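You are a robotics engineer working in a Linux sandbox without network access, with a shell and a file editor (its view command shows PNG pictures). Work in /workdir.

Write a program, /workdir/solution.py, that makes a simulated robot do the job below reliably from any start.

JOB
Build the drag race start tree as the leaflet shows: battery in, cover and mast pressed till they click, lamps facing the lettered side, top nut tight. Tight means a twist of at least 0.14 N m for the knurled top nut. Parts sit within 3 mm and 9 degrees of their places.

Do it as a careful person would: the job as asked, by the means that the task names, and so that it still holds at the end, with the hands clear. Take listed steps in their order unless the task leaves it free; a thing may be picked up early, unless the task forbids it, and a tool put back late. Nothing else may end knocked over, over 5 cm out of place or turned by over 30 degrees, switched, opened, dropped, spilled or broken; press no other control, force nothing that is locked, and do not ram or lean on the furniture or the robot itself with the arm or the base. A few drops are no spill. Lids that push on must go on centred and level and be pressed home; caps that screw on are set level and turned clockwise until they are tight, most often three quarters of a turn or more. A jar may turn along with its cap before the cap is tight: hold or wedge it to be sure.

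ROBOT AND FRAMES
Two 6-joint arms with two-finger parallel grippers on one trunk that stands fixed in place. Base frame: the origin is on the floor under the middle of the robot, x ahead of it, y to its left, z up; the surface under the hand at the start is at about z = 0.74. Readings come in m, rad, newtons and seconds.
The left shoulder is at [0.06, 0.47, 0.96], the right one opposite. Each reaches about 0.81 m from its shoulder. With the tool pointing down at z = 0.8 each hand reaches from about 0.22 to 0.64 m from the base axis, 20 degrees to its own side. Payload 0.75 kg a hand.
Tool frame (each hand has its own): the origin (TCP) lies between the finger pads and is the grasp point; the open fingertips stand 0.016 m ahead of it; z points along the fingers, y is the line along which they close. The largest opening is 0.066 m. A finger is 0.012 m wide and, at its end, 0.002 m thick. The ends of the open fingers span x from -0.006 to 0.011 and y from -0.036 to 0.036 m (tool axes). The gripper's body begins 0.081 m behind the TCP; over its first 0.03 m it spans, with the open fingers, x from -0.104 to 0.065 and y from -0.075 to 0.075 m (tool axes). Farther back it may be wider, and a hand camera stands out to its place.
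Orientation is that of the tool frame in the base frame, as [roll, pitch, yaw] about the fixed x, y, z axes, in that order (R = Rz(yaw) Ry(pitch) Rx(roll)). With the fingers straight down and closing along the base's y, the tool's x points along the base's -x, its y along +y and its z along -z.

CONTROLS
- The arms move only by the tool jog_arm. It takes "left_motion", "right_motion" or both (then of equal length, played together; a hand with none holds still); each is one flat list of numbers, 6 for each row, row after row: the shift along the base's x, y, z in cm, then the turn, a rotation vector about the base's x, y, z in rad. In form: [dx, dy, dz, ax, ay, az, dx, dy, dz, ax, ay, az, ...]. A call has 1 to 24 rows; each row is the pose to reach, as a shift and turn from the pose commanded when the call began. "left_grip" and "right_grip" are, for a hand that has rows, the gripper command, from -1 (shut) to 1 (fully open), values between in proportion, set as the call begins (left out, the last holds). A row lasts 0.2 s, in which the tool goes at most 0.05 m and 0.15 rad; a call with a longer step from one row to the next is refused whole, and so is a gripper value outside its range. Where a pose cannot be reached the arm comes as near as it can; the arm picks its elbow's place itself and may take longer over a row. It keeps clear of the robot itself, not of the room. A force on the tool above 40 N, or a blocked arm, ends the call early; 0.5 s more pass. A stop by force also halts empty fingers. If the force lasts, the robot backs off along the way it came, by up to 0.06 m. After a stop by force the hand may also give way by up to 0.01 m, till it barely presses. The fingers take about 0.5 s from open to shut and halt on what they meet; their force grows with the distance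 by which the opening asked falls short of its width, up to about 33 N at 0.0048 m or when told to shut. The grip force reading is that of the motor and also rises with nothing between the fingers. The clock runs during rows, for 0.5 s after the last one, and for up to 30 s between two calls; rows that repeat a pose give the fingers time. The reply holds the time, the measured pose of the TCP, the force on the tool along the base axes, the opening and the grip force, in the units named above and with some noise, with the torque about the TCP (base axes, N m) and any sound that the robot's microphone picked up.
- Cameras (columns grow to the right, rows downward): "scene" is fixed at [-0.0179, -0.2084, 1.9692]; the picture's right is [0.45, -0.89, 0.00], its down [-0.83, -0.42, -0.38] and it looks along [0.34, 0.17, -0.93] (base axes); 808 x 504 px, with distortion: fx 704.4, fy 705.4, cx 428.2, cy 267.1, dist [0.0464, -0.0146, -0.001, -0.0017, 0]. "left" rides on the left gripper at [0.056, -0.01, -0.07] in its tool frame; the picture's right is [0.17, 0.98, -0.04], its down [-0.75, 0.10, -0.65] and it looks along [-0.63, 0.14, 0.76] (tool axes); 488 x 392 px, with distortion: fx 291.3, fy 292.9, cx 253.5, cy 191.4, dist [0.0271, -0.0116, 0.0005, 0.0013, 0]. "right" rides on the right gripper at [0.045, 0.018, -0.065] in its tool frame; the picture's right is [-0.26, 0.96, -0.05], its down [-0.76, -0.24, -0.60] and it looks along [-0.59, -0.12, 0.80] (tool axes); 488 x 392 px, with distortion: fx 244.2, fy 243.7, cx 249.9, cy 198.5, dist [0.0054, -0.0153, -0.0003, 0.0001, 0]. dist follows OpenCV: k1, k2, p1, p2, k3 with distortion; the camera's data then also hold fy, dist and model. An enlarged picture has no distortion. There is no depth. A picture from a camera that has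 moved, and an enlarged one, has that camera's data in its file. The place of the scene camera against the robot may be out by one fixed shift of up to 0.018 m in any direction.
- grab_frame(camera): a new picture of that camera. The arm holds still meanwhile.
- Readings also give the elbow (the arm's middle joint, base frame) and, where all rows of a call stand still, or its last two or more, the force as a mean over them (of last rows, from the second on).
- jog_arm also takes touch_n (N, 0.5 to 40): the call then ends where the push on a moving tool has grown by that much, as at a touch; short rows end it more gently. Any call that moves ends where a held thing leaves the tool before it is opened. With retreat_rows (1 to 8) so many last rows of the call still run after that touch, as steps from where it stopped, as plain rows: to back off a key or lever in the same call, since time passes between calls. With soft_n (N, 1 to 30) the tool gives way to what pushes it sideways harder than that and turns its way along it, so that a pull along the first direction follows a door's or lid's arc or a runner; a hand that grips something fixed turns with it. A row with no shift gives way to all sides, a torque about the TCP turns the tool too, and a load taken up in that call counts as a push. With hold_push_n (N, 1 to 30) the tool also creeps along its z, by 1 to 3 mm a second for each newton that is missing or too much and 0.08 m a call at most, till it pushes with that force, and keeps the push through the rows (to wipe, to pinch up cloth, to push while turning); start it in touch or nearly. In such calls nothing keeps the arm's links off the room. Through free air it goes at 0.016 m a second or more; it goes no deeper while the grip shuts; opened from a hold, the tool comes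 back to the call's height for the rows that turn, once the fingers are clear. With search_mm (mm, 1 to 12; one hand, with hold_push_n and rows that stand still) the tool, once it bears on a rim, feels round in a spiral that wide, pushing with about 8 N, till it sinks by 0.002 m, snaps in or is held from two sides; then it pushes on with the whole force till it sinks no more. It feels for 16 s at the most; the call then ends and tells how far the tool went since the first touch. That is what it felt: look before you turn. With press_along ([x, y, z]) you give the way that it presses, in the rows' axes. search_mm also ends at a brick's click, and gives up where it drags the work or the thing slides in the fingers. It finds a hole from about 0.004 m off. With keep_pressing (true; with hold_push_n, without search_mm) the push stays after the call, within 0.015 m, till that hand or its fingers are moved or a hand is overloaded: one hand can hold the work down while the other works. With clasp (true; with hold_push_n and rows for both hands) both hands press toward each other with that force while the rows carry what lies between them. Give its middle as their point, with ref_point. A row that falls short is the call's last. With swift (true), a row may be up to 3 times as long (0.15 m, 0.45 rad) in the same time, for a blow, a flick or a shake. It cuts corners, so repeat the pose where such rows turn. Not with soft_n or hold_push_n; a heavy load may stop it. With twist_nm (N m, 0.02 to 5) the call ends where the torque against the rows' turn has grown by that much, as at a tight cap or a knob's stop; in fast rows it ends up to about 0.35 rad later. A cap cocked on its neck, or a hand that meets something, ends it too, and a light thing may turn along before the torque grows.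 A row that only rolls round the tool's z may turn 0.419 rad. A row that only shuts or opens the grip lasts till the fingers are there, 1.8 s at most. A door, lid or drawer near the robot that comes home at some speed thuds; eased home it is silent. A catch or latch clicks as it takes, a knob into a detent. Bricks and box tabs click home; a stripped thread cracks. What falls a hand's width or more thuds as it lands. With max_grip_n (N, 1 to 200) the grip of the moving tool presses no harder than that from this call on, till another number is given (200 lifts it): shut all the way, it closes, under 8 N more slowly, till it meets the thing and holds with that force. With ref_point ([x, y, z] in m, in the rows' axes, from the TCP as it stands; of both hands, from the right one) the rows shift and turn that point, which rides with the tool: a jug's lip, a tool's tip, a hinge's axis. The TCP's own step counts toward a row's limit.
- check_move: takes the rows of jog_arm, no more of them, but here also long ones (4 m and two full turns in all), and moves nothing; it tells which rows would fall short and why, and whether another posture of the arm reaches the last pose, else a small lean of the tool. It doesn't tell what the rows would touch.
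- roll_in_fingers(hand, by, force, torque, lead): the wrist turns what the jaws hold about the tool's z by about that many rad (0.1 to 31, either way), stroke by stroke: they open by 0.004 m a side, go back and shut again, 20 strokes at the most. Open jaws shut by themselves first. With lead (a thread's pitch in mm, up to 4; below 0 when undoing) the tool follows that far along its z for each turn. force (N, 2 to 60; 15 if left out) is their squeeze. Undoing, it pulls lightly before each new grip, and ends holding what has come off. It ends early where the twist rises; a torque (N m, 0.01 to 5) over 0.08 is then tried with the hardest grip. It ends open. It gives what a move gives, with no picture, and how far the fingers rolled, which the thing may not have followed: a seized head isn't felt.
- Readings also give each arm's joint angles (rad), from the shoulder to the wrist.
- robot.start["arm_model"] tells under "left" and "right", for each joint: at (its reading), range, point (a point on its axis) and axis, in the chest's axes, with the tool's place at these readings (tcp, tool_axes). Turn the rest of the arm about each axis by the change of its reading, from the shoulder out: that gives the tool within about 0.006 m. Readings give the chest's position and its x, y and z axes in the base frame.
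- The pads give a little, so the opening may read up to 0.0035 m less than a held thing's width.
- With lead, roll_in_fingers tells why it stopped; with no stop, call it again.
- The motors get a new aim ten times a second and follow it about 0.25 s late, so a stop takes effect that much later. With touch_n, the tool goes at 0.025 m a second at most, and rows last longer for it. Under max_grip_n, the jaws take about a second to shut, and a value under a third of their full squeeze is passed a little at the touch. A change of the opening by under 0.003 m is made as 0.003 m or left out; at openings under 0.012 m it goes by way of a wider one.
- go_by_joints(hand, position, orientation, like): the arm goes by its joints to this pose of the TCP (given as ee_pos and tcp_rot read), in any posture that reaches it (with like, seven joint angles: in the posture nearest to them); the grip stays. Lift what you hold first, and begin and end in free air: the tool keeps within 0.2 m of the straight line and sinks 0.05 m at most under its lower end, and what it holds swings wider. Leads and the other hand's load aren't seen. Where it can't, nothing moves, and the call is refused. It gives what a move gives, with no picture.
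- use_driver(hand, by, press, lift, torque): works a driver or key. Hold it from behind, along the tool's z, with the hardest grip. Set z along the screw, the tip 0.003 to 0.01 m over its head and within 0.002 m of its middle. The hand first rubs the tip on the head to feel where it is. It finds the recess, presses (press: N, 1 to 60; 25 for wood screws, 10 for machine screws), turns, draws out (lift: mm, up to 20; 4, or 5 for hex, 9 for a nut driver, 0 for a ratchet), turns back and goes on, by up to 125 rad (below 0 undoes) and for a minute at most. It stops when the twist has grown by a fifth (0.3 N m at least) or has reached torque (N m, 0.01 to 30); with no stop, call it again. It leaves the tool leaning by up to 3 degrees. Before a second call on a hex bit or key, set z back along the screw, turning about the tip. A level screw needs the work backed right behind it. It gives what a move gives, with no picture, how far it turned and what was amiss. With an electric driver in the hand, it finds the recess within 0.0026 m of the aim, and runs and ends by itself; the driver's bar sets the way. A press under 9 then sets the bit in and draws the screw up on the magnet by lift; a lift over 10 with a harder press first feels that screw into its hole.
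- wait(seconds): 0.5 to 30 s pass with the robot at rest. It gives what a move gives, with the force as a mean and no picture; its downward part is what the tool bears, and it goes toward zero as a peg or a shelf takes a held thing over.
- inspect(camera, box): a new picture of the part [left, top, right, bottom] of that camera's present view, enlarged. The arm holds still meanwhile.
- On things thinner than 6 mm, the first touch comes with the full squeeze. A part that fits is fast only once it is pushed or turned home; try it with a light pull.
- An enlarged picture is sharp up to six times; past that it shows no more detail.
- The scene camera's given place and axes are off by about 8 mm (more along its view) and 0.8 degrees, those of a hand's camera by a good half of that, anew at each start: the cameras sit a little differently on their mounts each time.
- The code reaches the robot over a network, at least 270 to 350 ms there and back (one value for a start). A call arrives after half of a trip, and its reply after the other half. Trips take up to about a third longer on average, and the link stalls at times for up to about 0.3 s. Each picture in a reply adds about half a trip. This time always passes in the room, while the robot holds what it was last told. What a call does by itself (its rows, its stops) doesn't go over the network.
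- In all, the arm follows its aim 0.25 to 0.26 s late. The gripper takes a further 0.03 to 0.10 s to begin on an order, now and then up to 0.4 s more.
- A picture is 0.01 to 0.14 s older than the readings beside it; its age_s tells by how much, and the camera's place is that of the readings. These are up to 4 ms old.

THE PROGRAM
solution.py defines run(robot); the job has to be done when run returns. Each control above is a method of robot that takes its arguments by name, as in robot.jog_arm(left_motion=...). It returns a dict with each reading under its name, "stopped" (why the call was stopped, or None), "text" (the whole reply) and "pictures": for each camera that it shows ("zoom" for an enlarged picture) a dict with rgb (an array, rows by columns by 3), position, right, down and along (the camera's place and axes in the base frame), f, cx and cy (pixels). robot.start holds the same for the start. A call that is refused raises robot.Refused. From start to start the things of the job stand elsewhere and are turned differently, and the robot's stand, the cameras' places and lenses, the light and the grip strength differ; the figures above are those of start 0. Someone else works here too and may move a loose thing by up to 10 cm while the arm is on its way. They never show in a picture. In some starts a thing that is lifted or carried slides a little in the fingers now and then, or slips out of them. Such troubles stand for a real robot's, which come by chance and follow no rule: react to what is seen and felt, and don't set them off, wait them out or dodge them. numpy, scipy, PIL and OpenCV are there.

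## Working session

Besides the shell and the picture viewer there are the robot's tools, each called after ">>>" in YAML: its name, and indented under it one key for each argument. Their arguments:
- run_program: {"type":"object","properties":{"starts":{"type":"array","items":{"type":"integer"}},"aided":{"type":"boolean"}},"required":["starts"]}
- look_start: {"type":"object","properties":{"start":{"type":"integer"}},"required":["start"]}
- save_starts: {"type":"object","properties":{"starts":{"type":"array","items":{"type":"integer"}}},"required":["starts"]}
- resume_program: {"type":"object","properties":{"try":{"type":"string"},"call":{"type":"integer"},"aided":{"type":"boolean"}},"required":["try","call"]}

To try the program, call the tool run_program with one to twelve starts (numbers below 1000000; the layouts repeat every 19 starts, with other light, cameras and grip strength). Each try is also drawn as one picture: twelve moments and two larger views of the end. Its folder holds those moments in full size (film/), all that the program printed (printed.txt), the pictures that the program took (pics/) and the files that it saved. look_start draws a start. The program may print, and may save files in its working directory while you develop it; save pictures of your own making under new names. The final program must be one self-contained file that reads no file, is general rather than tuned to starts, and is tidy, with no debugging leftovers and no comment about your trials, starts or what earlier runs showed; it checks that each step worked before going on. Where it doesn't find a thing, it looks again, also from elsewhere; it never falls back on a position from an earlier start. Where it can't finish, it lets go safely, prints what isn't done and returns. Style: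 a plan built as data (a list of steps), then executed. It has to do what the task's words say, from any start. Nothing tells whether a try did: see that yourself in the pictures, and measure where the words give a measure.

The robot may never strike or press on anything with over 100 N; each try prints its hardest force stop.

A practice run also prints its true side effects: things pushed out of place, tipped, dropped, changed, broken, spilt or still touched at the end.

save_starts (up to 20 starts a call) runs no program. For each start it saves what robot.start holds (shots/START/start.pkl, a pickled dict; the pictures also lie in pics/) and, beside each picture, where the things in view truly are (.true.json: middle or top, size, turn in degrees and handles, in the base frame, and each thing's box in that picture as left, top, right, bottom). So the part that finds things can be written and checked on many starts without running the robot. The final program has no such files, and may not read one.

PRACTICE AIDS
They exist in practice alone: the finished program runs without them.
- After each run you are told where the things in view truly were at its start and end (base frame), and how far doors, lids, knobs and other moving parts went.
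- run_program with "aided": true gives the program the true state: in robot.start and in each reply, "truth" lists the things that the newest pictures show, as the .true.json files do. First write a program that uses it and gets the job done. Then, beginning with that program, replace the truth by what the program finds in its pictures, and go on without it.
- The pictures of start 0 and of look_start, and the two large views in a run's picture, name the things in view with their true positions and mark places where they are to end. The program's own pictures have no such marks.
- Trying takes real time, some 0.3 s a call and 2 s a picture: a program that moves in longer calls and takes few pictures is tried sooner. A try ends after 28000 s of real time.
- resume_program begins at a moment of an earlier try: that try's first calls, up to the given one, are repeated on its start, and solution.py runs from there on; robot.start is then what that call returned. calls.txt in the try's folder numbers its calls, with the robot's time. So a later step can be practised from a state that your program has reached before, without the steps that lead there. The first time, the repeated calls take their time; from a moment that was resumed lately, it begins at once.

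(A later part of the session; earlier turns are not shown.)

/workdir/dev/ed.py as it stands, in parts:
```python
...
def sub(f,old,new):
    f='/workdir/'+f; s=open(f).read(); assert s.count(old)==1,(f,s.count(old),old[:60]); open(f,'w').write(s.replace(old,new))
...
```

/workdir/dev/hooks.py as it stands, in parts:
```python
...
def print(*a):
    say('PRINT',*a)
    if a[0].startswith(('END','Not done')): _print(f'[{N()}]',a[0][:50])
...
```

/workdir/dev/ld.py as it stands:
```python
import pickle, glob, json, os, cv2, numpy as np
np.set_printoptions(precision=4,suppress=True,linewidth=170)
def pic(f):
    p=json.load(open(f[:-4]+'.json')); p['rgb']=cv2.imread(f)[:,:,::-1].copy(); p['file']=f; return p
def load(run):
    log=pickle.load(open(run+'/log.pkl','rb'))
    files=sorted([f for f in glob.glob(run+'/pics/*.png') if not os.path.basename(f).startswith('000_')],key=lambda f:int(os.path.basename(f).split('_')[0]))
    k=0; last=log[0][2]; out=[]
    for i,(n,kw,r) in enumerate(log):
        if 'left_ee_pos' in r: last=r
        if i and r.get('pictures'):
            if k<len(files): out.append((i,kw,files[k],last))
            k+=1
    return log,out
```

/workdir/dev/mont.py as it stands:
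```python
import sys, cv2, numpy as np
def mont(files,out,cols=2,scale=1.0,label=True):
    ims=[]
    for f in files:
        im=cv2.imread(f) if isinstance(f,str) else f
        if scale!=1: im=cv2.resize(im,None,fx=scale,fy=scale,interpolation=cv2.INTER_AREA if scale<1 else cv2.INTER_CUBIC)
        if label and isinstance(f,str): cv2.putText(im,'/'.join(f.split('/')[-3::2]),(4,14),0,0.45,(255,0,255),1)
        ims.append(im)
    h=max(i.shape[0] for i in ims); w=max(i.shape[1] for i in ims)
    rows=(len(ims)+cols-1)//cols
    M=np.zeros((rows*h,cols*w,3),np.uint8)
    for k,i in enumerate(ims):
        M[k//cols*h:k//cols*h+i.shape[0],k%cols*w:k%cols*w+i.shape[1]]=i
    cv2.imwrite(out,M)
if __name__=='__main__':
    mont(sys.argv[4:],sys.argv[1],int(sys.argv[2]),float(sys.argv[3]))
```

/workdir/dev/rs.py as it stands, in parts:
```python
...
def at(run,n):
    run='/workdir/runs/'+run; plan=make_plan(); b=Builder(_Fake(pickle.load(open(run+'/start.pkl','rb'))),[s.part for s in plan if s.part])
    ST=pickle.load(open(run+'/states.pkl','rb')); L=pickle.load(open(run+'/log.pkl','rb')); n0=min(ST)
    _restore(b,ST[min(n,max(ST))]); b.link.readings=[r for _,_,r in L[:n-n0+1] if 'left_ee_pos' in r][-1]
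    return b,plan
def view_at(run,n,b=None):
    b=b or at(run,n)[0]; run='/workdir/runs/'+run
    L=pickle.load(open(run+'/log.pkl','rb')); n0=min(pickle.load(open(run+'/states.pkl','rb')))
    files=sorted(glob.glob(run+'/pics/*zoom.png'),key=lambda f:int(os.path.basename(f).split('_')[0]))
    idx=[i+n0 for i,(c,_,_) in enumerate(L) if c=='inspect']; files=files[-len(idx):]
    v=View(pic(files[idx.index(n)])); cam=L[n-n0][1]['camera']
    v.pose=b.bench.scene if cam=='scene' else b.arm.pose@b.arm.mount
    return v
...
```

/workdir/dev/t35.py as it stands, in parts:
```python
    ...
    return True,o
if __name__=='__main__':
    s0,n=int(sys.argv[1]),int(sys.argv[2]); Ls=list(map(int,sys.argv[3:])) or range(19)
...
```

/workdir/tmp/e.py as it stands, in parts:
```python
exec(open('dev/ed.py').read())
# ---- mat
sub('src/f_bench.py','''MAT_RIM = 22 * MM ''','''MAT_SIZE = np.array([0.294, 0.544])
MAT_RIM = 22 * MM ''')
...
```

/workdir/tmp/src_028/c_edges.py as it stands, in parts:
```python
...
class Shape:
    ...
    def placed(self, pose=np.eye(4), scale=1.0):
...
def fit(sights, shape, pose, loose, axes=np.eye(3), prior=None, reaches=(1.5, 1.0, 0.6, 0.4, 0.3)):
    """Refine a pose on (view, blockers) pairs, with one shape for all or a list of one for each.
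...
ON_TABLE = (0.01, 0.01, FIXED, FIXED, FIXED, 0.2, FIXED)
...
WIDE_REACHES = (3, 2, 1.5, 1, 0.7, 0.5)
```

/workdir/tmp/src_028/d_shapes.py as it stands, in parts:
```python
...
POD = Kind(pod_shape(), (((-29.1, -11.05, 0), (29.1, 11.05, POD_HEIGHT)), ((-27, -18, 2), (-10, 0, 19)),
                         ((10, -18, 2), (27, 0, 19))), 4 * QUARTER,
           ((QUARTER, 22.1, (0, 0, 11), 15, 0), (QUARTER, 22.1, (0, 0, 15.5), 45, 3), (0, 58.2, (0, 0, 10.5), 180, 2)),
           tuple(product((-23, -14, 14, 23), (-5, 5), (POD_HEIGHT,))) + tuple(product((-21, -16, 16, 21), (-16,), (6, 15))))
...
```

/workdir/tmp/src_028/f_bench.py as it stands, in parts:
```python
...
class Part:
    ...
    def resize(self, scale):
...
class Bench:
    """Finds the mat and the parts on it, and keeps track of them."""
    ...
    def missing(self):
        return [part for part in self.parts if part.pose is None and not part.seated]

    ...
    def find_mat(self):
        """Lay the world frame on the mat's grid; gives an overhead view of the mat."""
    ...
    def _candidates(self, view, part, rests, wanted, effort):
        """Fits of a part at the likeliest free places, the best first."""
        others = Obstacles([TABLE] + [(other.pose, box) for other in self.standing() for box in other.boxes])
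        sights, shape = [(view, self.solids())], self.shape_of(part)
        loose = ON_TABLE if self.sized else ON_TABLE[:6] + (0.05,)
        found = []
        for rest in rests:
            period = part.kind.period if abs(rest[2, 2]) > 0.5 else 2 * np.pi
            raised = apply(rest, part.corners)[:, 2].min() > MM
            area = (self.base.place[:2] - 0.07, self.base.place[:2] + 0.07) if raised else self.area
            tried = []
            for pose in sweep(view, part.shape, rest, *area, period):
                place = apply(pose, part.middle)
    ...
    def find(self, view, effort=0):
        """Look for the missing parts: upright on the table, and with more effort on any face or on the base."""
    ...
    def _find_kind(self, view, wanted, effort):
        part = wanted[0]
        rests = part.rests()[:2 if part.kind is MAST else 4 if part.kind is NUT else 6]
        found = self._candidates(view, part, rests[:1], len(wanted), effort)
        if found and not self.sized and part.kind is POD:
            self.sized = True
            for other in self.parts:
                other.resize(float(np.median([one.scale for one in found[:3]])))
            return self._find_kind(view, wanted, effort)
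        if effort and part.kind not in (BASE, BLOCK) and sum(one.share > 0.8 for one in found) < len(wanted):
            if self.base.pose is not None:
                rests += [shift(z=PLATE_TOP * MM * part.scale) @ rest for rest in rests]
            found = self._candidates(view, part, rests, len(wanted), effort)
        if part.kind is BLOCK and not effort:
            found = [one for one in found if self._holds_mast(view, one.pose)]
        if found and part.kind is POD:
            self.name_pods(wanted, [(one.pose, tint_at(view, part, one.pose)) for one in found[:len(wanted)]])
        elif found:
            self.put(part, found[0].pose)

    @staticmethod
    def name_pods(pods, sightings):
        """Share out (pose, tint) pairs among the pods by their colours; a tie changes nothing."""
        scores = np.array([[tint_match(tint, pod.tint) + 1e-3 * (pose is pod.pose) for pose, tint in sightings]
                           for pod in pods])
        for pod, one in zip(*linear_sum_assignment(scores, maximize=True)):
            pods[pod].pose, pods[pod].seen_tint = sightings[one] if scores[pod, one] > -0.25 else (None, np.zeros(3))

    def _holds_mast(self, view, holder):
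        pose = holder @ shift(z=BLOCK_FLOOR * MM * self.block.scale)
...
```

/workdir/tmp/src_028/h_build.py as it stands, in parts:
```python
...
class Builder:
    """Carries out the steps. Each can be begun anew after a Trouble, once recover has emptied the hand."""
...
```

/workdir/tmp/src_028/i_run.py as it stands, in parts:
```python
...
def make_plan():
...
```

View /workdir/runs/028_start206/dbg_0010_find.jpg

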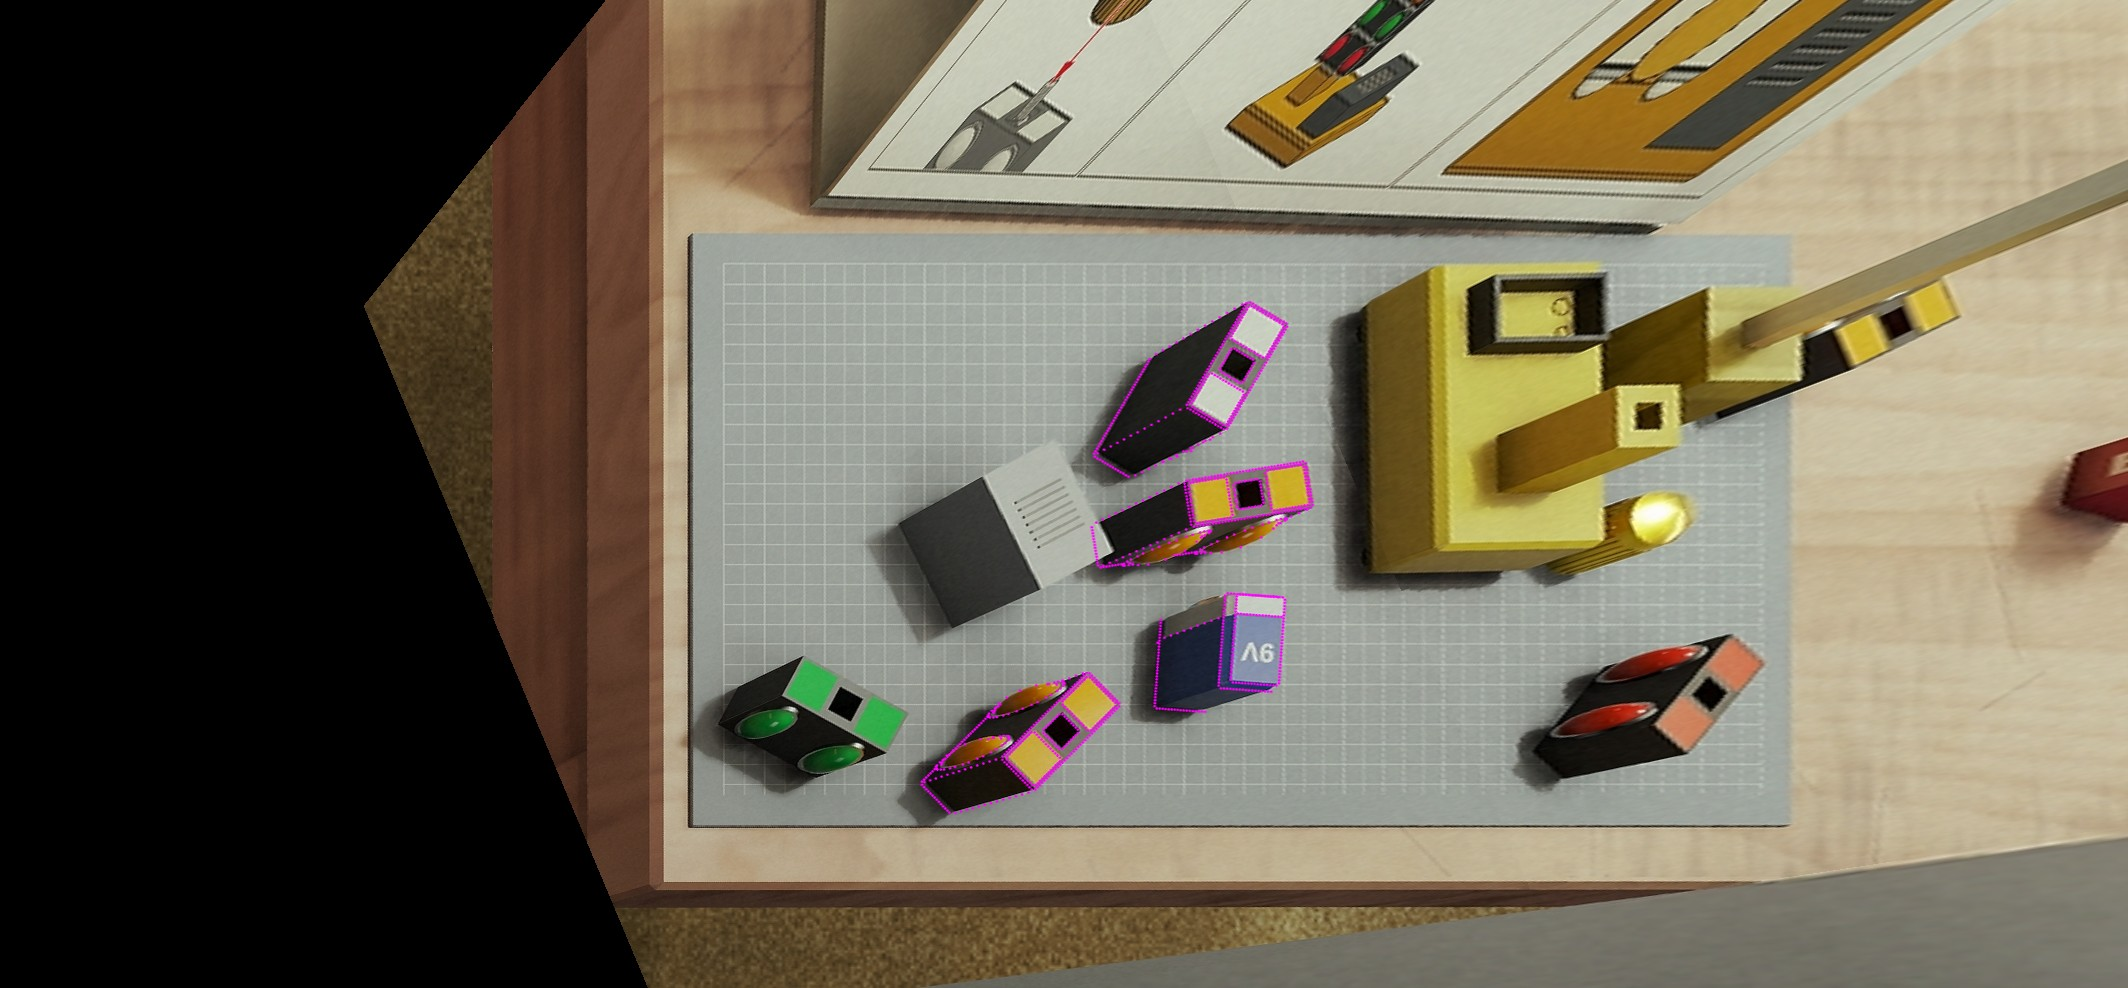

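```bash
cd /workdir && cat src/c_edges.py; cat dev/t34.py; cat tmp/scales.json
```

```text
# ---------------------------------------------------------------- edge models and their fit to pictures

class Shape:
    """The edges by which a thing is recognised and the convex solids that hide them; built in mm."""

    def __init__(self, spacing=1.5):
        self.spacing = spacing
        self.rows = np.zeros((0, 11))
        self.solids = []

    def line(self, start, end, dark=(0, 0, 0), weight=1.0, radius=0.0):
        """A straight edge; dark points to its darker side. With a radius: the outline of a cylinder."""
        start, end = np.array(start, float), np.array(end, float)
        count = max(1, int(norm(end - start) / self.spacing))
        points = start + np.outer((np.arange(count) + 0.75) / (count + 0.5), end - start)
        rest = np.r_[unit(end - start), dark, weight, radius * MM]
        self.rows = np.vstack([self.rows, np.c_[points * MM, np.tile(rest, (count, 1))]])

    def loop(self, corners, inside=0, weight=1.0):
        """A closed outline whose inside is darker (-1), brighter (1) or either (0)."""
        for start, end in zip(corners, np.roll(corners, -1, 0)):
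            self.line(start, end, inside * unit((start + end) / 2 - corners.mean(0)), weight)

    def solid(self, *outlines):
        planes = ConvexHull(np.vstack(outlines) * MM).equations
        self.solids.append(np.unique(planes.round(7), axis=0))

    def prism(self, lower, upper, weights=(1.0, 1.0, 1.0)):
        """A solid between two outlines, with weights for its lower, rising and upper edges."""
        self.solid(lower, upper)
        self.loop(lower, weight=weights[0])
        self.loop(upper, weight=weights[2])
        for start, end in zip(lower, upper):
            self.line(start, end, weight=weights[1])
        self.rows = self.rows[self.rows[:, 9] > 0]

    def placed(self, pose=np.eye(4), scale=1.0):
        other = Shape()
        axes = pose[:3, :3].T
        other.rows = np.c_[apply(pose, self.rows[:, :3] * scale), self.rows[:, 3:6] @ axes,
                           self.rows[:, 6:9] @ axes, self.rows[:, 9], self.rows[:, 10] * scale]
        for planes in self.solids:
            normals = planes[:, :3] @ axes
            other.solids.append(np.c_[normals, planes[:, 3] * scale - normals @ pose[:3, 3]])
        return other

    def __add__(self, other):
        both = Shape()
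        both.rows, both.solids = np.vstack([self.rows, other.rows]), self.solids + other.solids
        return both

    def seen(self, eye, pose, blockers=()):
        """The rows, in the thing's own frame, of the edge points that can be seen from the eye."""
        rows, local = self.rows.copy(), apply(inverse(pose), eye)
        rows[:, :3] += rows[:, 10:] * unit(np.cross(rows[:, 3:6], rows[:, :3] - local))
        rows = rows[~hidden(local, rows[:, :3], self.solids, -0.1 * MM)]
        return rows[~hidden(eye, apply(pose, rows[:, :3]), blockers, 0.4 * MM)]


def rectangle(half_x, half_y, z, x=0.0, y=0.0):
    return np.array([[x + a * half_x, y + b * half_y, z] for a, b in ((-1, -1), (1, -1), (1, 1), (-1, 1))], float)


def circle(radius, z, sides=24):
    angles = np.arange(sides) * 2 * np.pi / sides
    return np.c_[radius * np.cos(angles), radius * np.sin(angles), np.full(sides, float(z))]


def hidden(eye, points, solids, margin):
    """Which points lie behind or in one of the solids, grown by the margin."""
    behind = np.zeros(len(points), bool)
    for planes in solids:
        rate = (points - eye) @ planes[:, :3].T
        cut = (margin - planes[:, :3] @ eye - planes[:, 3]) / np.where(np.abs(rate) < 1e-12, 1e-12, rate)
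        enter = np.where(rate <= -1e-12, cut, 0.0).max(1, initial=0.0)
        behind |= enter < np.where(rate > -1e-12, cut, 1.0).min(1, initial=1.0)
    return behind


def outline(view, rows, pose):
    """Pixels of edge points, their normals toward the brighter side, and whether that side is known."""
    pixels = view.project(apply(pose, rows[:, :3]))
    along = view.project(apply(pose, rows[:, :3] + 0.1 * MM * rows[:, 3:6])) - pixels
    normals = unit(along)[:, ::-1] * (1, -1)
    dark = ((view.project(apply(pose, rows[:, :3] + 0.1 * MM * rows[:, 6:9])) - pixels) * normals).sum(1)
    return pixels, np.where(dark[:, None] > 0, -normals, normals), rows[:, 6:9].any(1)


def without_grid(view, density):
    """The picture with thin bright lines taken out, on a scale that lifts the dark tones."""
    size = int(np.clip(2 * round(0.45 * density + 0.3) + 1, 3, 9))
    if ("plain", size) not in view.cache:
        opened = cv2.morphologyEx(cv2.GaussianBlur(view.rgb, (0, 0), 0.7), cv2.MORPH_OPEN,
                                  cv2.getStructuringElement(cv2.MORPH_ELLIPSE if size > 3 else cv2.MORPH_RECT, (size, size)))
        view.cache["plain", size] = np.log(opened.astype(np.float32) + 120)
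    return view.cache["plain", size]


def edge_maps(view, density, slack):
    """For 16 signed and 8 unsigned directions, how near (within about slack mm) a matching edge is."""
    factor = min(1.0, round(1.3 / (slack * density), 2))
    if ("edges", factor) not in view.cache:
        image = cv2.resize(without_grid(view, density), None, fx=factor, fy=factor, interpolation=cv2.INTER_AREA)
        gx, gy = cv2.Scharr(image, -1, 1, 0, scale=1 / 16), cv2.Scharr(image, -1, 0, 1, scale=1 / 16)
        size = np.sqrt((gx * gx + gy * gy).mean(2))
        angle = 0.5 * np.arctan2(2 * (gx * gy).sum(2), (gx * gx - gy * gy).sum(2))
        normal = np.dstack([np.cos(angle), np.sin(angle)])
        light = image.max(2)
        angle += np.pi * (cv2.Scharr(light, -1, 1, 0) * normal[..., 0] + cv2.Scharr(light, -1, 0, 1) * normal[..., 1] < 0)
        here = np.indices(size.shape, np.float32)[::-1].transpose(1, 2, 0)
        crest = size >= 0.95 * np.maximum(sample(size, here + normal), sample(size, here - normal))
        strength = crest * np.clip(np.log(np.maximum(size, 1e-6) / 0.012) / np.log(7), 0, 1)
        maps = np.zeros((24,) + size.shape, np.uint8)
        for k in range(16):
            match = (240 * strength * np.clip(2 - np.abs(wrap(angle - k * np.pi / 8)) / 0.24, 0, 1)).astype(np.uint8)
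            near = cv2.dilate(match, np.ones((3, 3), np.uint8))
            maps[k] = match // 6 + near // 2 + cv2.dilate(near, np.ones((3, 3), np.uint8)) // 3
        maps[16:] = np.maximum(maps[:8], maps[8:16])
        maps[:, [0, -1]] = maps[:, :, [0, -1]] = 0
        view.cache["edges", factor] = maps
    return view.cache["edges", factor], factor


def map_index(normals, signed):
    step = np.round(np.arctan2(normals[:, 1], normals[:, 0]) / (np.pi / 8)).astype(int)
    return np.where(signed, step % 16, 16 + step % 8)


def thinned(rows, count):
    """So many rows, drawn evenly by their weight."""
    total = np.cumsum(rows[:, 9])
    return rows[np.searchsorted(total, (np.arange(count) + 0.5) / count * total[-1])]


def matches(view, shape, pose, offsets, slack, blockers=(), count=120):
    """How well the picture bears out the thing at the pose moved by each offset, from 0 to 1."""
    rows = shape.seen(view.eye, pose, blockers)
    rows = rows[view.shows(apply(pose, rows[:, :3]))]
    if len(rows) < 8:
        return np.zeros(len(offsets))
    rows = thinned(rows, count)
    points = apply(pose, rows[:, :3])
    density = 1.25 ** round(np.log(view.pixels_per_mm(points.mean(0))) / np.log(1.25))
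    maps, factor = edge_maps(view, density, slack)
    pixels = ((view.project(points + offsets[:, None]) + 0.5) * factor).astype(int)
    pixels = np.clip(pixels, 0, np.array(maps.shape[:0:-1]) - 1)
    return maps[map_index(*outline(view, rows, pose)[1:]), pixels[..., 1], pixels[..., 0]].mean(1) / 240


def lattice(reach, step, first=(1, 0, 0), second=(0, 1, 0)):
    ticks = np.arange(-round(reach / step), round(reach / step) + 1) * step
    return (ticks[:, None, None] * np.array(first) + ticks[None, :, None] * np.array(second)).reshape(-1, 3)


def seek(view, shape, pose, reach, swing, plane=np.eye(3), blockers=()):
    """The best match among shifts along the plane's first two axes and turns about its third."""
    middle = apply(pose, shape.rows[:, :3].mean(0))
    size = norm(np.cross(apply(pose, shape.rows[:, :3]) - middle, plane[:, 2])).max()
    for slack in (1.6, 0.7):
        offsets = lattice(reach, slack * MM, plane[:, 0], plane[:, 1])
        step = 1.5 * slack * MM / size
        found = []
        for angle in np.arange(-round(swing / step), round(swing / step) + 1) * step:
            turned = shift(*middle) @ frame(turn(plane[:, 2] * angle)) @ shift(*-middle) @ pose
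            scores = matches(view, shape, turned, offsets, slack, blockers) - 0.5 * norm(offsets) - 0.02 * abs(angle)
            found.append((scores.max(), offsets[scores.argmax()], turned))
        _, offset, turned = max(found, key=lambda entry: entry[0])
        pose, middle = shift(*offset) @ turned, middle + offset
        reach, swing = min(reach, 2.1 * MM), min(swing, step)
    return pose


def sweep(view, shape, rest, low, high, period):
    """Poses in a rectangle of an overhead view at which a thing resting so may lie, the likeliest first."""
    maps, factor = edge_maps(view, 2.0, 1.6)
    middle = apply(rest, shape.rows[:, :3]).mean(0)
    size = norm((apply(rest, shape.rows[:, :3]) - middle)[:, :2]).max()
    step = MM / (view.pixels_per_mm(middle) * factor)
    half = int(np.clip(0.07 * view.eye[2], 0.025, 0.05) / step)
    windows = sliding_window_view(np.pad(maps, ((0, 0), (2 * half,) * 2, (2 * half,) * 2)), (2 * half + 1,) * 2, (1, 2))
    found = []
    for x, y in product(*(np.arange(a + half * step, b + half * step, 2 * half * step) for a, b in zip(low, high))):
        for yaw in np.arange(0, period, 3.5 * MM / size):
            pose = upright((x, y, 0), yaw) @ rest
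            rows = shape.seen(view.eye, pose)
            pixels, normals, signed = outline(view, thinned(rows, 80), pose)
            pixels = np.clip(((pixels + 0.5) * factor).astype(int) + half, 0, np.array(windows.shape[2:0:-1]) - 1)
            scores = windows[map_index(normals, signed), pixels[:, 1], pixels[:, 0]].sum(0, np.int32)
            for _ in range(2):
                i, j = np.unravel_index(scores.argmax(), scores.shape)
                found.append((scores[i, j], shift((half - i) * step, (half - j) * step) @ pose))
                scores[max(i - 12, 0):i + 12, max(j - 12, 0):j + 12] = 0
    return [pose for _, pose in sorted(found, key=lambda entry: -entry[0])]


def edge_offsets(view, image, pixels, normals, signed, reach):
    """How far along its normal each point's edge lies in the picture, and how distinct it is."""
    ticks = np.arange(-np.ceil(reach) - 2, np.ceil(reach) + 2.1, 0.5)
    sideways = normals[:, ::-1] * (1, -1)
    lines = pixels[:, None] + ticks[:, None] * normals[:, None]
    profile = sum(sample(image, lines + k * sideways[:, None], cv2.INTER_CUBIC) for k in (-2, -1, 0, 1, 2)) / 5
    rise = profile[:, 4:] - profile[:, :-4]
    size = np.sqrt((rise * rise).mean(2))
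    size[signed[:, None] & (profile[:, 4:].max(2) < profile[:, :-4].max(2))] = 0
    inner, ticks = size[:, 1:-1], ticks[3:-3]
    peak = (inner >= size[:, :-2]) & (inner > size[:, 2:])
    merit = peak * np.sqrt(np.clip(inner - 0.006, 0, 0.12)) / (1 + (1.6 * ticks / reach) ** 2)
    each, best = np.arange(len(size)), merit.argmax(1)
    before, top, after = (size[each, best + k] for k in range(3))
    fine = 0.25 * (after - before) / np.maximum(2 * top - before - after, 1e-9)
    return ticks[best] + np.clip(fine, -0.3, 0.3), (merit[each, best] > 0) * np.clip((top - 0.008) / 0.03, 0, 1)


@dataclass
class Fit:
    pose: np.ndarray
    scale: float
    share: float      # of the edge points in view that the picture bears out
    count: float      # of the edge points in view


def merit(found):
    return found.count * (found.share - 0.35)


def fit(sights, shape, pose, loose, axes=np.eye(3), prior=None, reaches=(1.5, 1.0, 0.6, 0.4, 0.3)):
    """Refine a pose on (view, blockers) pairs, with one shape for all or a list of one for each.

    Loose is the prior's spread along the axes, about them, and in scale.
    """
    prior = pose if prior is None else prior
    shapes = shape if isinstance(shape, list) else [shape] * len(sights)
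    middle = shapes[0].rows[:, :3].mean(0)
    basis = np.kron(np.eye(2), axes)
    scale, share, count = 1.0, 0.0, 0.0
    for reach in reaches:
        firmness = np.diag(1 / np.square(loose))
        pull = firmness @ np.r_[gap(pose @ shift(*middle), prior @ shift(*middle)) @ basis, 1 - scale]
        hits = count = 0.0
        for (view, blockers), shape in zip(sights, shapes):
            rows = shape.placed(scale=scale).seen(view.eye, pose, blockers)
            rows = rows[view.shows(apply(pose, rows[:, :3]), 5)]
            if len(rows) < 4:
                continue
            points = apply(pose, rows[:, :3])
            density = view.pixels_per_mm(points.mean(0))
            pixels, normals, signed = outline(view, rows, pose)
            span = max(reach * density, 1.5)
            miss, distinct = edge_offsets(view, without_grid(view, density), pixels, normals, signed, span)
            arms = points - apply(pose, middle)
            moves = [a + 0 * arms for a in axes.T] + [np.cross(a, arms) for a in axes.T] + [points - pose[:3, 3]]
            slope = np.stack([((view.project(points + 1e-5 * m) - pixels) * normals).sum(1) for m in moves], 1) / 1e-5
            weight = rows[:, 9] * distinct / (1 + (miss / (0.5 * span)) ** 2) ** 2
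            firmness += slope.T * weight @ slope
            pull += slope.T @ (weight * miss)
            hits += (rows[:, 9] * distinct * (np.abs(miss) < max(0.3 * density, 1.0))).sum()
            count += rows[:, 9].sum()
        step = np.linalg.solve(firmness, pull)
        pose = nudged(pose @ shift(*middle), basis @ step[:6]) @ shift(*-middle)
        scale, share = scale * (1 + step[6]), hits / max(count, 1.0)
    return Fit(pose, scale, share, count)


def best_fit(sights, shape, starts, loose, axes=np.eye(3), prior=None):
    """The best fit from several starts and from small hops round it, since parallel edges can mislead a single one."""
    middle = shift(*shape.rows[:, :3].mean(0))
    sizes = np.repeat([1.6 * MM, 0.06], 3)
    hops = np.diag(sizes)[loose[:6] > 0.6 * sizes] @ np.kron(np.eye(2), axes).T
    best = fit(sights, shape, starts[0], loose, axes, prior)
    for stage in range(4):
        if stage:
            starts = [nudged(best.pose @ middle, hop) @ inverse(middle) for hop in np.vstack([hops, -hops])]
        rival = max((fit(sights, shape, start, loose, axes, prior) for start in starts), key=merit)
        if rival.share > best.share + 0.03:
            best = rival
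        elif stage:
            break
    return best


FIXED = 1e-6
ON_TABLE = (0.01, 0.01, FIXED, FIXED, FIXED, 0.2, FIXED)
LEANING = (5 * MM, 5 * MM, 2 * MM, 0.15, 0.15, 0.15, FIXED)
WIDE_REACHES = (3, 2, 1.5, 1, 0.7, 0.5)

exec(open('/workdir/dev/rs.py').read())
run=sys.argv[1]
b,_=at(run,3); L=pickle.load(open(f'/workdir/runs/{run}/log.pkl','rb'))
idx=[]
for i,(c,k,_) in enumerate(L):
    if c=='inspect' and k['camera']=='scene': idx.append(i)
    elif idx: break
views=[view_at(run,i,b) for i in idx]; self=b.bench
each=list(map(grid_lines, views[1:])); print([len(e[0]) for e in each], views[0].pixels_per_mm(np.array([.4,0,0])), views[1].pixels_per_mm(np.array([.4,0,0])), self.scene[:3,3])
lines = [np.concatenate(part) for part in zip(*each)]
h=grid_heading(lines, self.scene); g=upright((0, 0, 0), -h) @ self.scene
found = grid_pose(lines, g); print(np.degrees(h), mmr(gap(g,found)))
for v in views: v.pose=found
o=overhead(views,(0.05,-0.6),(0.8,0.65))
cv2.imwrite('tmp/m.png',np.hstack([views[0].rgb,cv2.resize(o.rgb[300:1200,400:1900],(840,504),interpolation=cv2.INTER_AREA) if views[0].rgb.shape[0]==504 else cv2.resize(o.rgb[300:1200,400:1900],(840,views[0].rgb.shape[0]),interpolation=cv2.INTER_AREA)])[:,:,::-1])
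{"0": 1.007, "1": 0.9984999999999999, "2": 0.924, "3": 0.9984999999999999, "4": 1.041, "5": 1.0059999999999998, "6": 0.928, "7": 0.985, "8": 0.9644999999999999, "9": 0.9875, "10": 1.0354999999999999, "11": 1.0445, "12": 1.0354999999999999, "13": 0.94, "14": 0.9644999999999999, "15": 0.9644999999999999, "16": 0.959, "17": 1.0445, "18": 0.959}
```

```bash
cd /workdir && cat > dev/t36.py <<'E'
# offline: first scene survey of runs: t36.py run...
exec(open('/workdir/dev/rs.py').read())
SC=json.load(open('tmp/scales.json'))
def first(run):
    b,_=at(run,3); L=pickle.load(open(f'/workdir/runs/{run}/log.pkl','rb')); idx=[]
    for i,(c,k,_) in enumerate(L):
        if c=='inspect' and k['camera']=='scene': idx.append(i)
        elif idx: break
    views=[view_at(run,i,b) for i in idx]
    b=Builder(b.link.robot,[s.part for s in make_plan() if s.part])
    for v in views: v.pose=b.bench.scene
    b.bench._scene_views=lambda p:views
    return b,b.bench.find_mat()
if __name__=='__main__':
  V='-v' in sys.argv
  _c=Bench._candidates
  def c(s,v,p,*a):
    r=_c(s,v,p,*a)
    if V: print('   ',p.name,'%.3f'%p.scale,' '.join('%.2f/%d/%.3f'%(x.share,x.count,x.scale*p.scale) for x in r))
    return r
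  Bench._candidates=c
  for run in sys.argv[1:]:
    if run=='-v': continue
    t0=time.time(); b,o=first(run); B=b.bench; B.find(o); true=SC[str(int(run.split('start')[1])%19)]
    print(run,'eye',np.round(B.scene[:3,3],2),'scale err %.1f%%'%(100*(B.base.scale/true-1)),B.sized,'missing',[p.name for p in B.missing()],'unseen',np.round(B.unseen*1000),'%.0fs'%(time.time()-t0),flush=True)
E
head -12 dev/common.py; export OMP_NUM_THREADS=1; python3 dev/t36.py -v 028_start206 028_start213 & python3 dev/t36.py $(cd runs; ls -d 026_* 027_start20[4578] 027_start21[12678] 027_start220 028_start209 028_start21[0459]) > tmp/b.txt 2>&1; wait; cat tmp/b.txt
```

```text
import sys; sys.path.insert(0,'/workdir/dev')
from ld import *
from mont import mont
import time
for _f in sorted(glob.glob('/workdir/src/[a-y]_*.py')): exec(compile(open(_f).read(),_f,'exec'))
def truth(log):
    T={}
    for n,kw,r in log[:25]:
        for t in r.get('truth',[]):
            if 'size' in t: T.setdefault((t['name'],round(t['centre'][0],2),round(t['centre'][1],2)),t)
    return list(T.values())
def toolpose(r,h): return frame(Rotation.from_euler('xyz',r[h+'_tcp_rot']).as_matrix(),r[h+'_ee_pos'])
    red pod 1.000 0.94/322/0.962 0.73/268/0.985 0.65/289/0.996 0.67/265/0.966
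    red pod 0.985 0.79/313/0.985 0.78/322/0.985 0.65/268/0.985
    base 0.985 
    cover 0.985 
    mast holder 0.985 
    battery 0.985 0.65/169/0.985
    nut 0.985 
028_start206 eye [0.08 0.67 0.31] scale err 2.7% True missing ['base', 'mast holder', 'cover', 'mast', 'red pod', 'green pod', 'amber pod', 'nut'] unseen [  0. 220.] 40s
    red pod 1.000 0.93/340/1.038 0.93/283/1.044 0.97/260/1.044 0.85/324/1.042 0.84/285/1.040
    red pod 1.044 0.94/283/1.044 0.84/340/1.044 0.85/324/1.044 0.97/260/1.044 0.77/339/1.044 0.82/285/1.044
    base 1.044 0.87/497/1.044
    cover 1.044 0.97/359/1.044
    mast holder 1.044 0.83/171/1.044
    battery 1.044 0.83/176/1.044
    nut 1.044 
028_start213 eye [0.14 0.8  0.36] scale err 0.3% True missing ['nut'] unseen [ 0. 90.] 40s
026_start200 eye [ 0.25 -0.26  0.91] scale err 0.5% True missing [] unseen [0. 0.] 16s
026_start201 eye [ 0.1  -0.24  0.87] scale err 0.5% True missing [] unseen [0. 0.] 14s
026_start202 eye [ 0.19 -0.03  0.92] scale err 0.6% True missing [] unseen [0. 0.] 15s
026_start203 eye [-0.19  0.44  0.56] scale err 0.4% True missing [] unseen [0. 0.] 18s
027_start204 eye [-0.02 -0.51  0.55] scale err 0.5% True missing ['base'] unseen [0. 0.] 20s
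027_start205 eye [ 0.15 -0.72  0.6 ] scale err 0.8% True missing [] unseen [0. 0.] 16s
027_start207 eye [ 0.03 -0.19  1.26] scale err 0.4% True missing [] unseen [0. 0.] 18s
027_start208 eye [0.05 0.06 1.29] scale err 0.5% True missing [] unseen [0. 0.] 14s
027_start211 eye [-0.08 -0.14  1.22] scale err 0.3% True missing [] unseen [0. 0.] 15s
027_start212 eye [0.11 0.1  0.91] scale err 0.2% True missing [] unseen [0. 0.] 15s
027_start216 eye [0.03 0.34 1.21] scale err 0.6% True missing ['base'] unseen [0. 0.] 13s
027_start217 eye [0.17 0.16 0.93] scale err 0.6% True missing [] unseen [0. 0.] 15s
027_start218 eye [0.19 0.07 0.96] scale err 0.5% True missing ['red pod'] unseen [0. 0.] 13s
027_start220 eye [ 0.21 -0.22  0.92] scale err 0.4% True missing [] unseen [0. 0.] 16s
028_start209 eye [ 0.1  -0.6   0.66] scale err 0.2% True missing [] unseen [0. 0.] 17s
028_start210 eye [ 0.17 -0.72  0.58] scale err 0.1% True missing [] unseen [0. 0.] 18s
028_start214 eye [-0.03  0.2   1.26] scale err 0.5% True missing [] unseen [0. 0.] 16s
028_start215 eye [ 0.12 -0.35  0.92] scale err 0.1% True missing [] unseen [0. 0.] 16s
028_start219 eye [ 0.23 -0.07  0.94] scale err 0.5% True missing [] unseen [0. 0.] 15s
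```

```bash
cd /workdir && python3 - <<'E'
exec(open('dev/ed.py').read())
sub('src/f_bench.py','''        if found and not self.sized and part.kind is POD:
            self.sized = True
            for other in self.parts:
                other.resize(float(np.median([one.scale for one in found[:3]])))
            return self._find_kind(view, wanted, effort)
''','''        if found and not self.sized and part.kind is POD and self._take_size(view, found):
            return self._find_kind(view, wanted, effort)
''')
sub('src/f_bench.py','''    @staticmethod
    def name_pods(''','''    def _take_size(self, view, pods):
        """All parts are made to one scale; measure it on those of the pods that are seen best."""
        measured = []
        for pod in pods:
            fits = [(fit([(view, ())], POD.shape.placed(scale=scale), pod.pose, ANY_SIZE, reaches=WIDE_REACHES), scale)
                    for scale in np.linspace(0.91, 1.09, 7)]
            measured.append(max((found.share, found.scale * scale) for found, scale in fits))
        shares, scales = np.array(measured).T
        self.sized = shares.max() > 0.75
        for part in self.parts if self.sized else ():
            part.resize(float(np.median(scales[shares > shares.max() - 0.12])))
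        return self.sized

    @staticmethod
    def name_pods(''')
sub('src/f_bench.py','ON_TABLE if self.sized else ON_TABLE[:6] + (0.05,)','ON_TABLE if self.sized else ANY_SIZE')
sub('src/c_edges.py','LEANING = (','ANY_SIZE = ON_TABLE[:6] + (0.05,)\nLEANING = (')
E
export OMP_NUM_THREADS=1; python3 dev/t36.py -v 028_start206 028_start213 027_start204 027_start216 & python3 dev/t36.py $(cd runs; ls -d 026_* 027_start20[578]) > tmp/b.txt 2>&1; wait; cat tmp/b.txt
```

```text
    red pod 1.000 0.94/322/0.962 0.73/268/0.985 0.65/289/0.996 0.67/265/0.966
    red pod 0.962 0.94/322/0.962 0.81/342/0.962 0.85/313/0.962 0.91/268/0.962 0.67/265/0.962
    base 0.962 0.76/459/0.962
    cover 0.962 0.94/331/0.962
    mast holder 0.962 0.71/106/0.962
    battery 0.962 0.90/169/0.962
    nut 0.962 0.71/59/0.962
028_start206 eye [0.08 0.67 0.31] scale err 0.3% True missing ['amber pod'] unseen [  0. 220.] 43s
    red pod 1.000 0.93/340/1.038 0.93/283/1.044 0.97/260/1.044 0.85/324/1.042 0.84/285/1.040
    red pod 1.044 0.85/340/1.044 0.94/283/1.044 0.85/324/1.044 0.97/260/1.044 0.77/339/1.044 0.82/285/1.044
    base 1.044 0.87/497/1.044
    cover 1.044 0.98/359/1.044
    mast holder 1.044 0.84/171/1.044
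    battery 1.044 0.83/176/1.044
    nut 1.044 
028_start213 eye [0.14 0.8  0.36] scale err 0.3% True missing ['nut'] unseen [ 0. 90.] 37s
    red pod 1.000 0.92/311/0.965 0.92/303/0.969 0.88/317/0.972 0.82/347/0.970 0.82/323/0.968 0.78/345/0.969
    red pod 0.965 0.88/347/0.965 0.92/311/0.965 0.88/303/0.965 0.84/323/0.965 0.84/318/0.965 0.79/345/0.965
    base 0.965 0.78/492/0.965
    cover 0.965 0.95/359/0.965
    mast holder 0.965 0.88/171/0.965
    battery 0.965 0.87/188/0.965
    nut 0.965 0.90/75/0.965
027_start204 eye [-0.02 -0.51  0.55] scale err 0.0% True missing [] unseen [0. 0.] 19s
    red pod 1.000 0.96/322/0.990 0.95/323/0.991 0.94/328/0.991 0.93/321/0.992 0.96/293/0.989 0.89/328/0.989
    red pod 0.991 0.96/322/0.991 0.96/323/0.991 0.94/328/0.991 0.93/321/0.991 0.96/293/0.991 0.89/328/0.991
    base 0.991 
    cover 0.991 0.80/360/0.991
    mast holder 0.991 0.91/171/0.991 0.71/172/0.991
    battery 0.991 0.86/188/0.991
    nut 0.991 0.95/75/0.991
027_start216 eye [0.03 0.34 1.21] scale err 0.6% True missing ['base'] unseen [0. 0.] 13s
026_start200 eye [ 0.25 -0.26  0.91] scale err 0.4% True missing [] unseen [0. 0.] 18s
026_start201 eye [ 0.1  -0.24  0.87] scale err 0.4% True missing [] unseen [0. 0.] 16s
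026_start202 eye [ 0.19 -0.03  0.92] scale err 0.6% True missing [] unseen [0. 0.] 16s
026_start203 eye [-0.19  0.44  0.56] scale err 0.3% True missing [] unseen [0. 0.] 17s
027_start205 eye [ 0.15 -0.72  0.6 ] scale err 0.7% True missing [] unseen [0. 0.] 14s
027_start207 eye [ 0.03 -0.19  1.26] scale err 0.3% True missing [] unseen [0. 0.] 16s
027_start208 eye [0.05 0.06 1.29] scale err 0.5% True missing [] unseen [0. 0.] 14s
```

```bash
cd /workdir && dev/tq 028_start218 40 100; echo ...; dev/tq 028_start218 170 260
```

```text
[41] learn [0.8 -0.4 -0.6 0.1 -0. -0.1] unc 1.9
[41] SEARCH
[41] ===== bring the base within reach t=100
[41] SEARCH
[41] PICK cover left w39 tilt32L cost16.8
[48] learn [2.2 -0.3 0.1 -0.1 0.2 -0.] unc 3.6
[48] refit cover True 0.93/328 [0.3 0.1 0. -0. -0. 0.]
[58] home_in 9 calls [0.9 0.3 1. -0. -0.2 -0.1]
[60] gripped w 40.0 26.8
[61] SETDOWN cover [-120.3 198.8 -0. 0. 0. -46.]
[62] PRINT bring the base within reach: the left arm was stopped: stopped in row 5 (left hand): the held thing left the tool
[66] SEARCH
[80] cand cover 0.93/360
[80] find: missing [] scale 0.993
[80] find: missing [] scale 0.993
[80] ===== lay the battery in its bay t=189
[80] SEARCH
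[80] PICK battery left w26 tilt0 cost4.1
[84] learn [-0.7 -0.7 -0.2 -0.1 -0.1 -0.1] unc 1.1
[84] refit battery True 0.88/168 [0.1 -0.2 -0. 0. -0. 0.2]
[90] home_in 5 calls [0.2 0.5 -0.4 0. 0.1 0.]
[92] gripped w 25.0 27.3
[96] learn [0. 1.9 -1.6 -0.1 0.3 0.] unc 2.2
[97] held battery 0.87/298 0.87/299 [1. 0.3 2.1 -0.4 2.2 -0.3]
[97] refit base True 0.67/883 [0.1 0.1 -0. 0. 0. 0.]
[97] mouth 0.80/515 [-0.1 0. -0.5]
...
[170] home_in 1 calls [0.4 0.2 1.4 0. 0.1 -0.1]
[173] press 10 [0.2 -0.2 23.5] F [-10. 3.7 14.2] w 0.0
[174] !jog_arm: None | heard: snap
[174] press 16 [0.5 0.3 23.2] F [-5.1 2. 18.2] w 0.0
[177] ===== press the mast in till it clicks t=434
[177] SEARCH
[177] PICK mast right w12 tilt15 cost15.9
[184] learn [1.3 -0.9 -1. 0.2 0.3 0.1] unc 2.5
[184] refit mast True 0.88/397 [0.2 0.1 0. 0. 0. 0.3]
[186] home_in 1 calls [-0.1 -0.4 -0.2 -0.1 0. 0.3]
[189] gripped w 10.7 27.2
[189] DRAG [-30.55 17.45 -0.]
[195] PRINT press the mast in till it clicks: the right arm was stopped: stopped in row 3 (right hand): the arm was blocked
[198] SEARCH
[212] cand mast holder 0.95/171
[212] find: missing [] scale 0.993
[212] find: missing [] scale 0.993
[212] PICK mast right w12 tilt15 cost15.9
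[216] learn [-0.2 0.2 0.1 -0. -0.1 0.] unc 0.9
[216] refit mast True 0.79/359 [0.3 -0.6 -0. -0. 0. 0.]
[218] home_in 1 calls [-0.1 -0.5 -0.3 -0.1 0.1 0.2]
[221] gripped w 10.7 26.5
[221] DRAG [-30.68 18.06 0.]
[227] PRINT press the mast in till it clicks: the right arm was stopped: stopped in row 3 (right hand): the arm was blocked
[230] SEARCH
[244] cand mast holder 0.95/171
[244] find: missing [] scale 0.993
[244] find: missing [] scale 0.993
[244] PICK mast right w12 tilt15 cost15.9
[248] learn [-0.2 -0.1 0.1 -0. 0.1 -0.] unc 0.9
[248] refit mast True 0.75/330 [0.5 -0.5 -0. -0. 0. -0.6]
[250] home_in 1 calls [-0.7 -0.4 1.1 -0.1 -0.5 0.1]
[252] gripped w 10.7 26.4
[252] DRAG [-30.83 17.97 0.]
[258] PRINT press the mast in till it clicks: the right arm was stopped: stopped in row 3 (right hand): the arm was blocked
```

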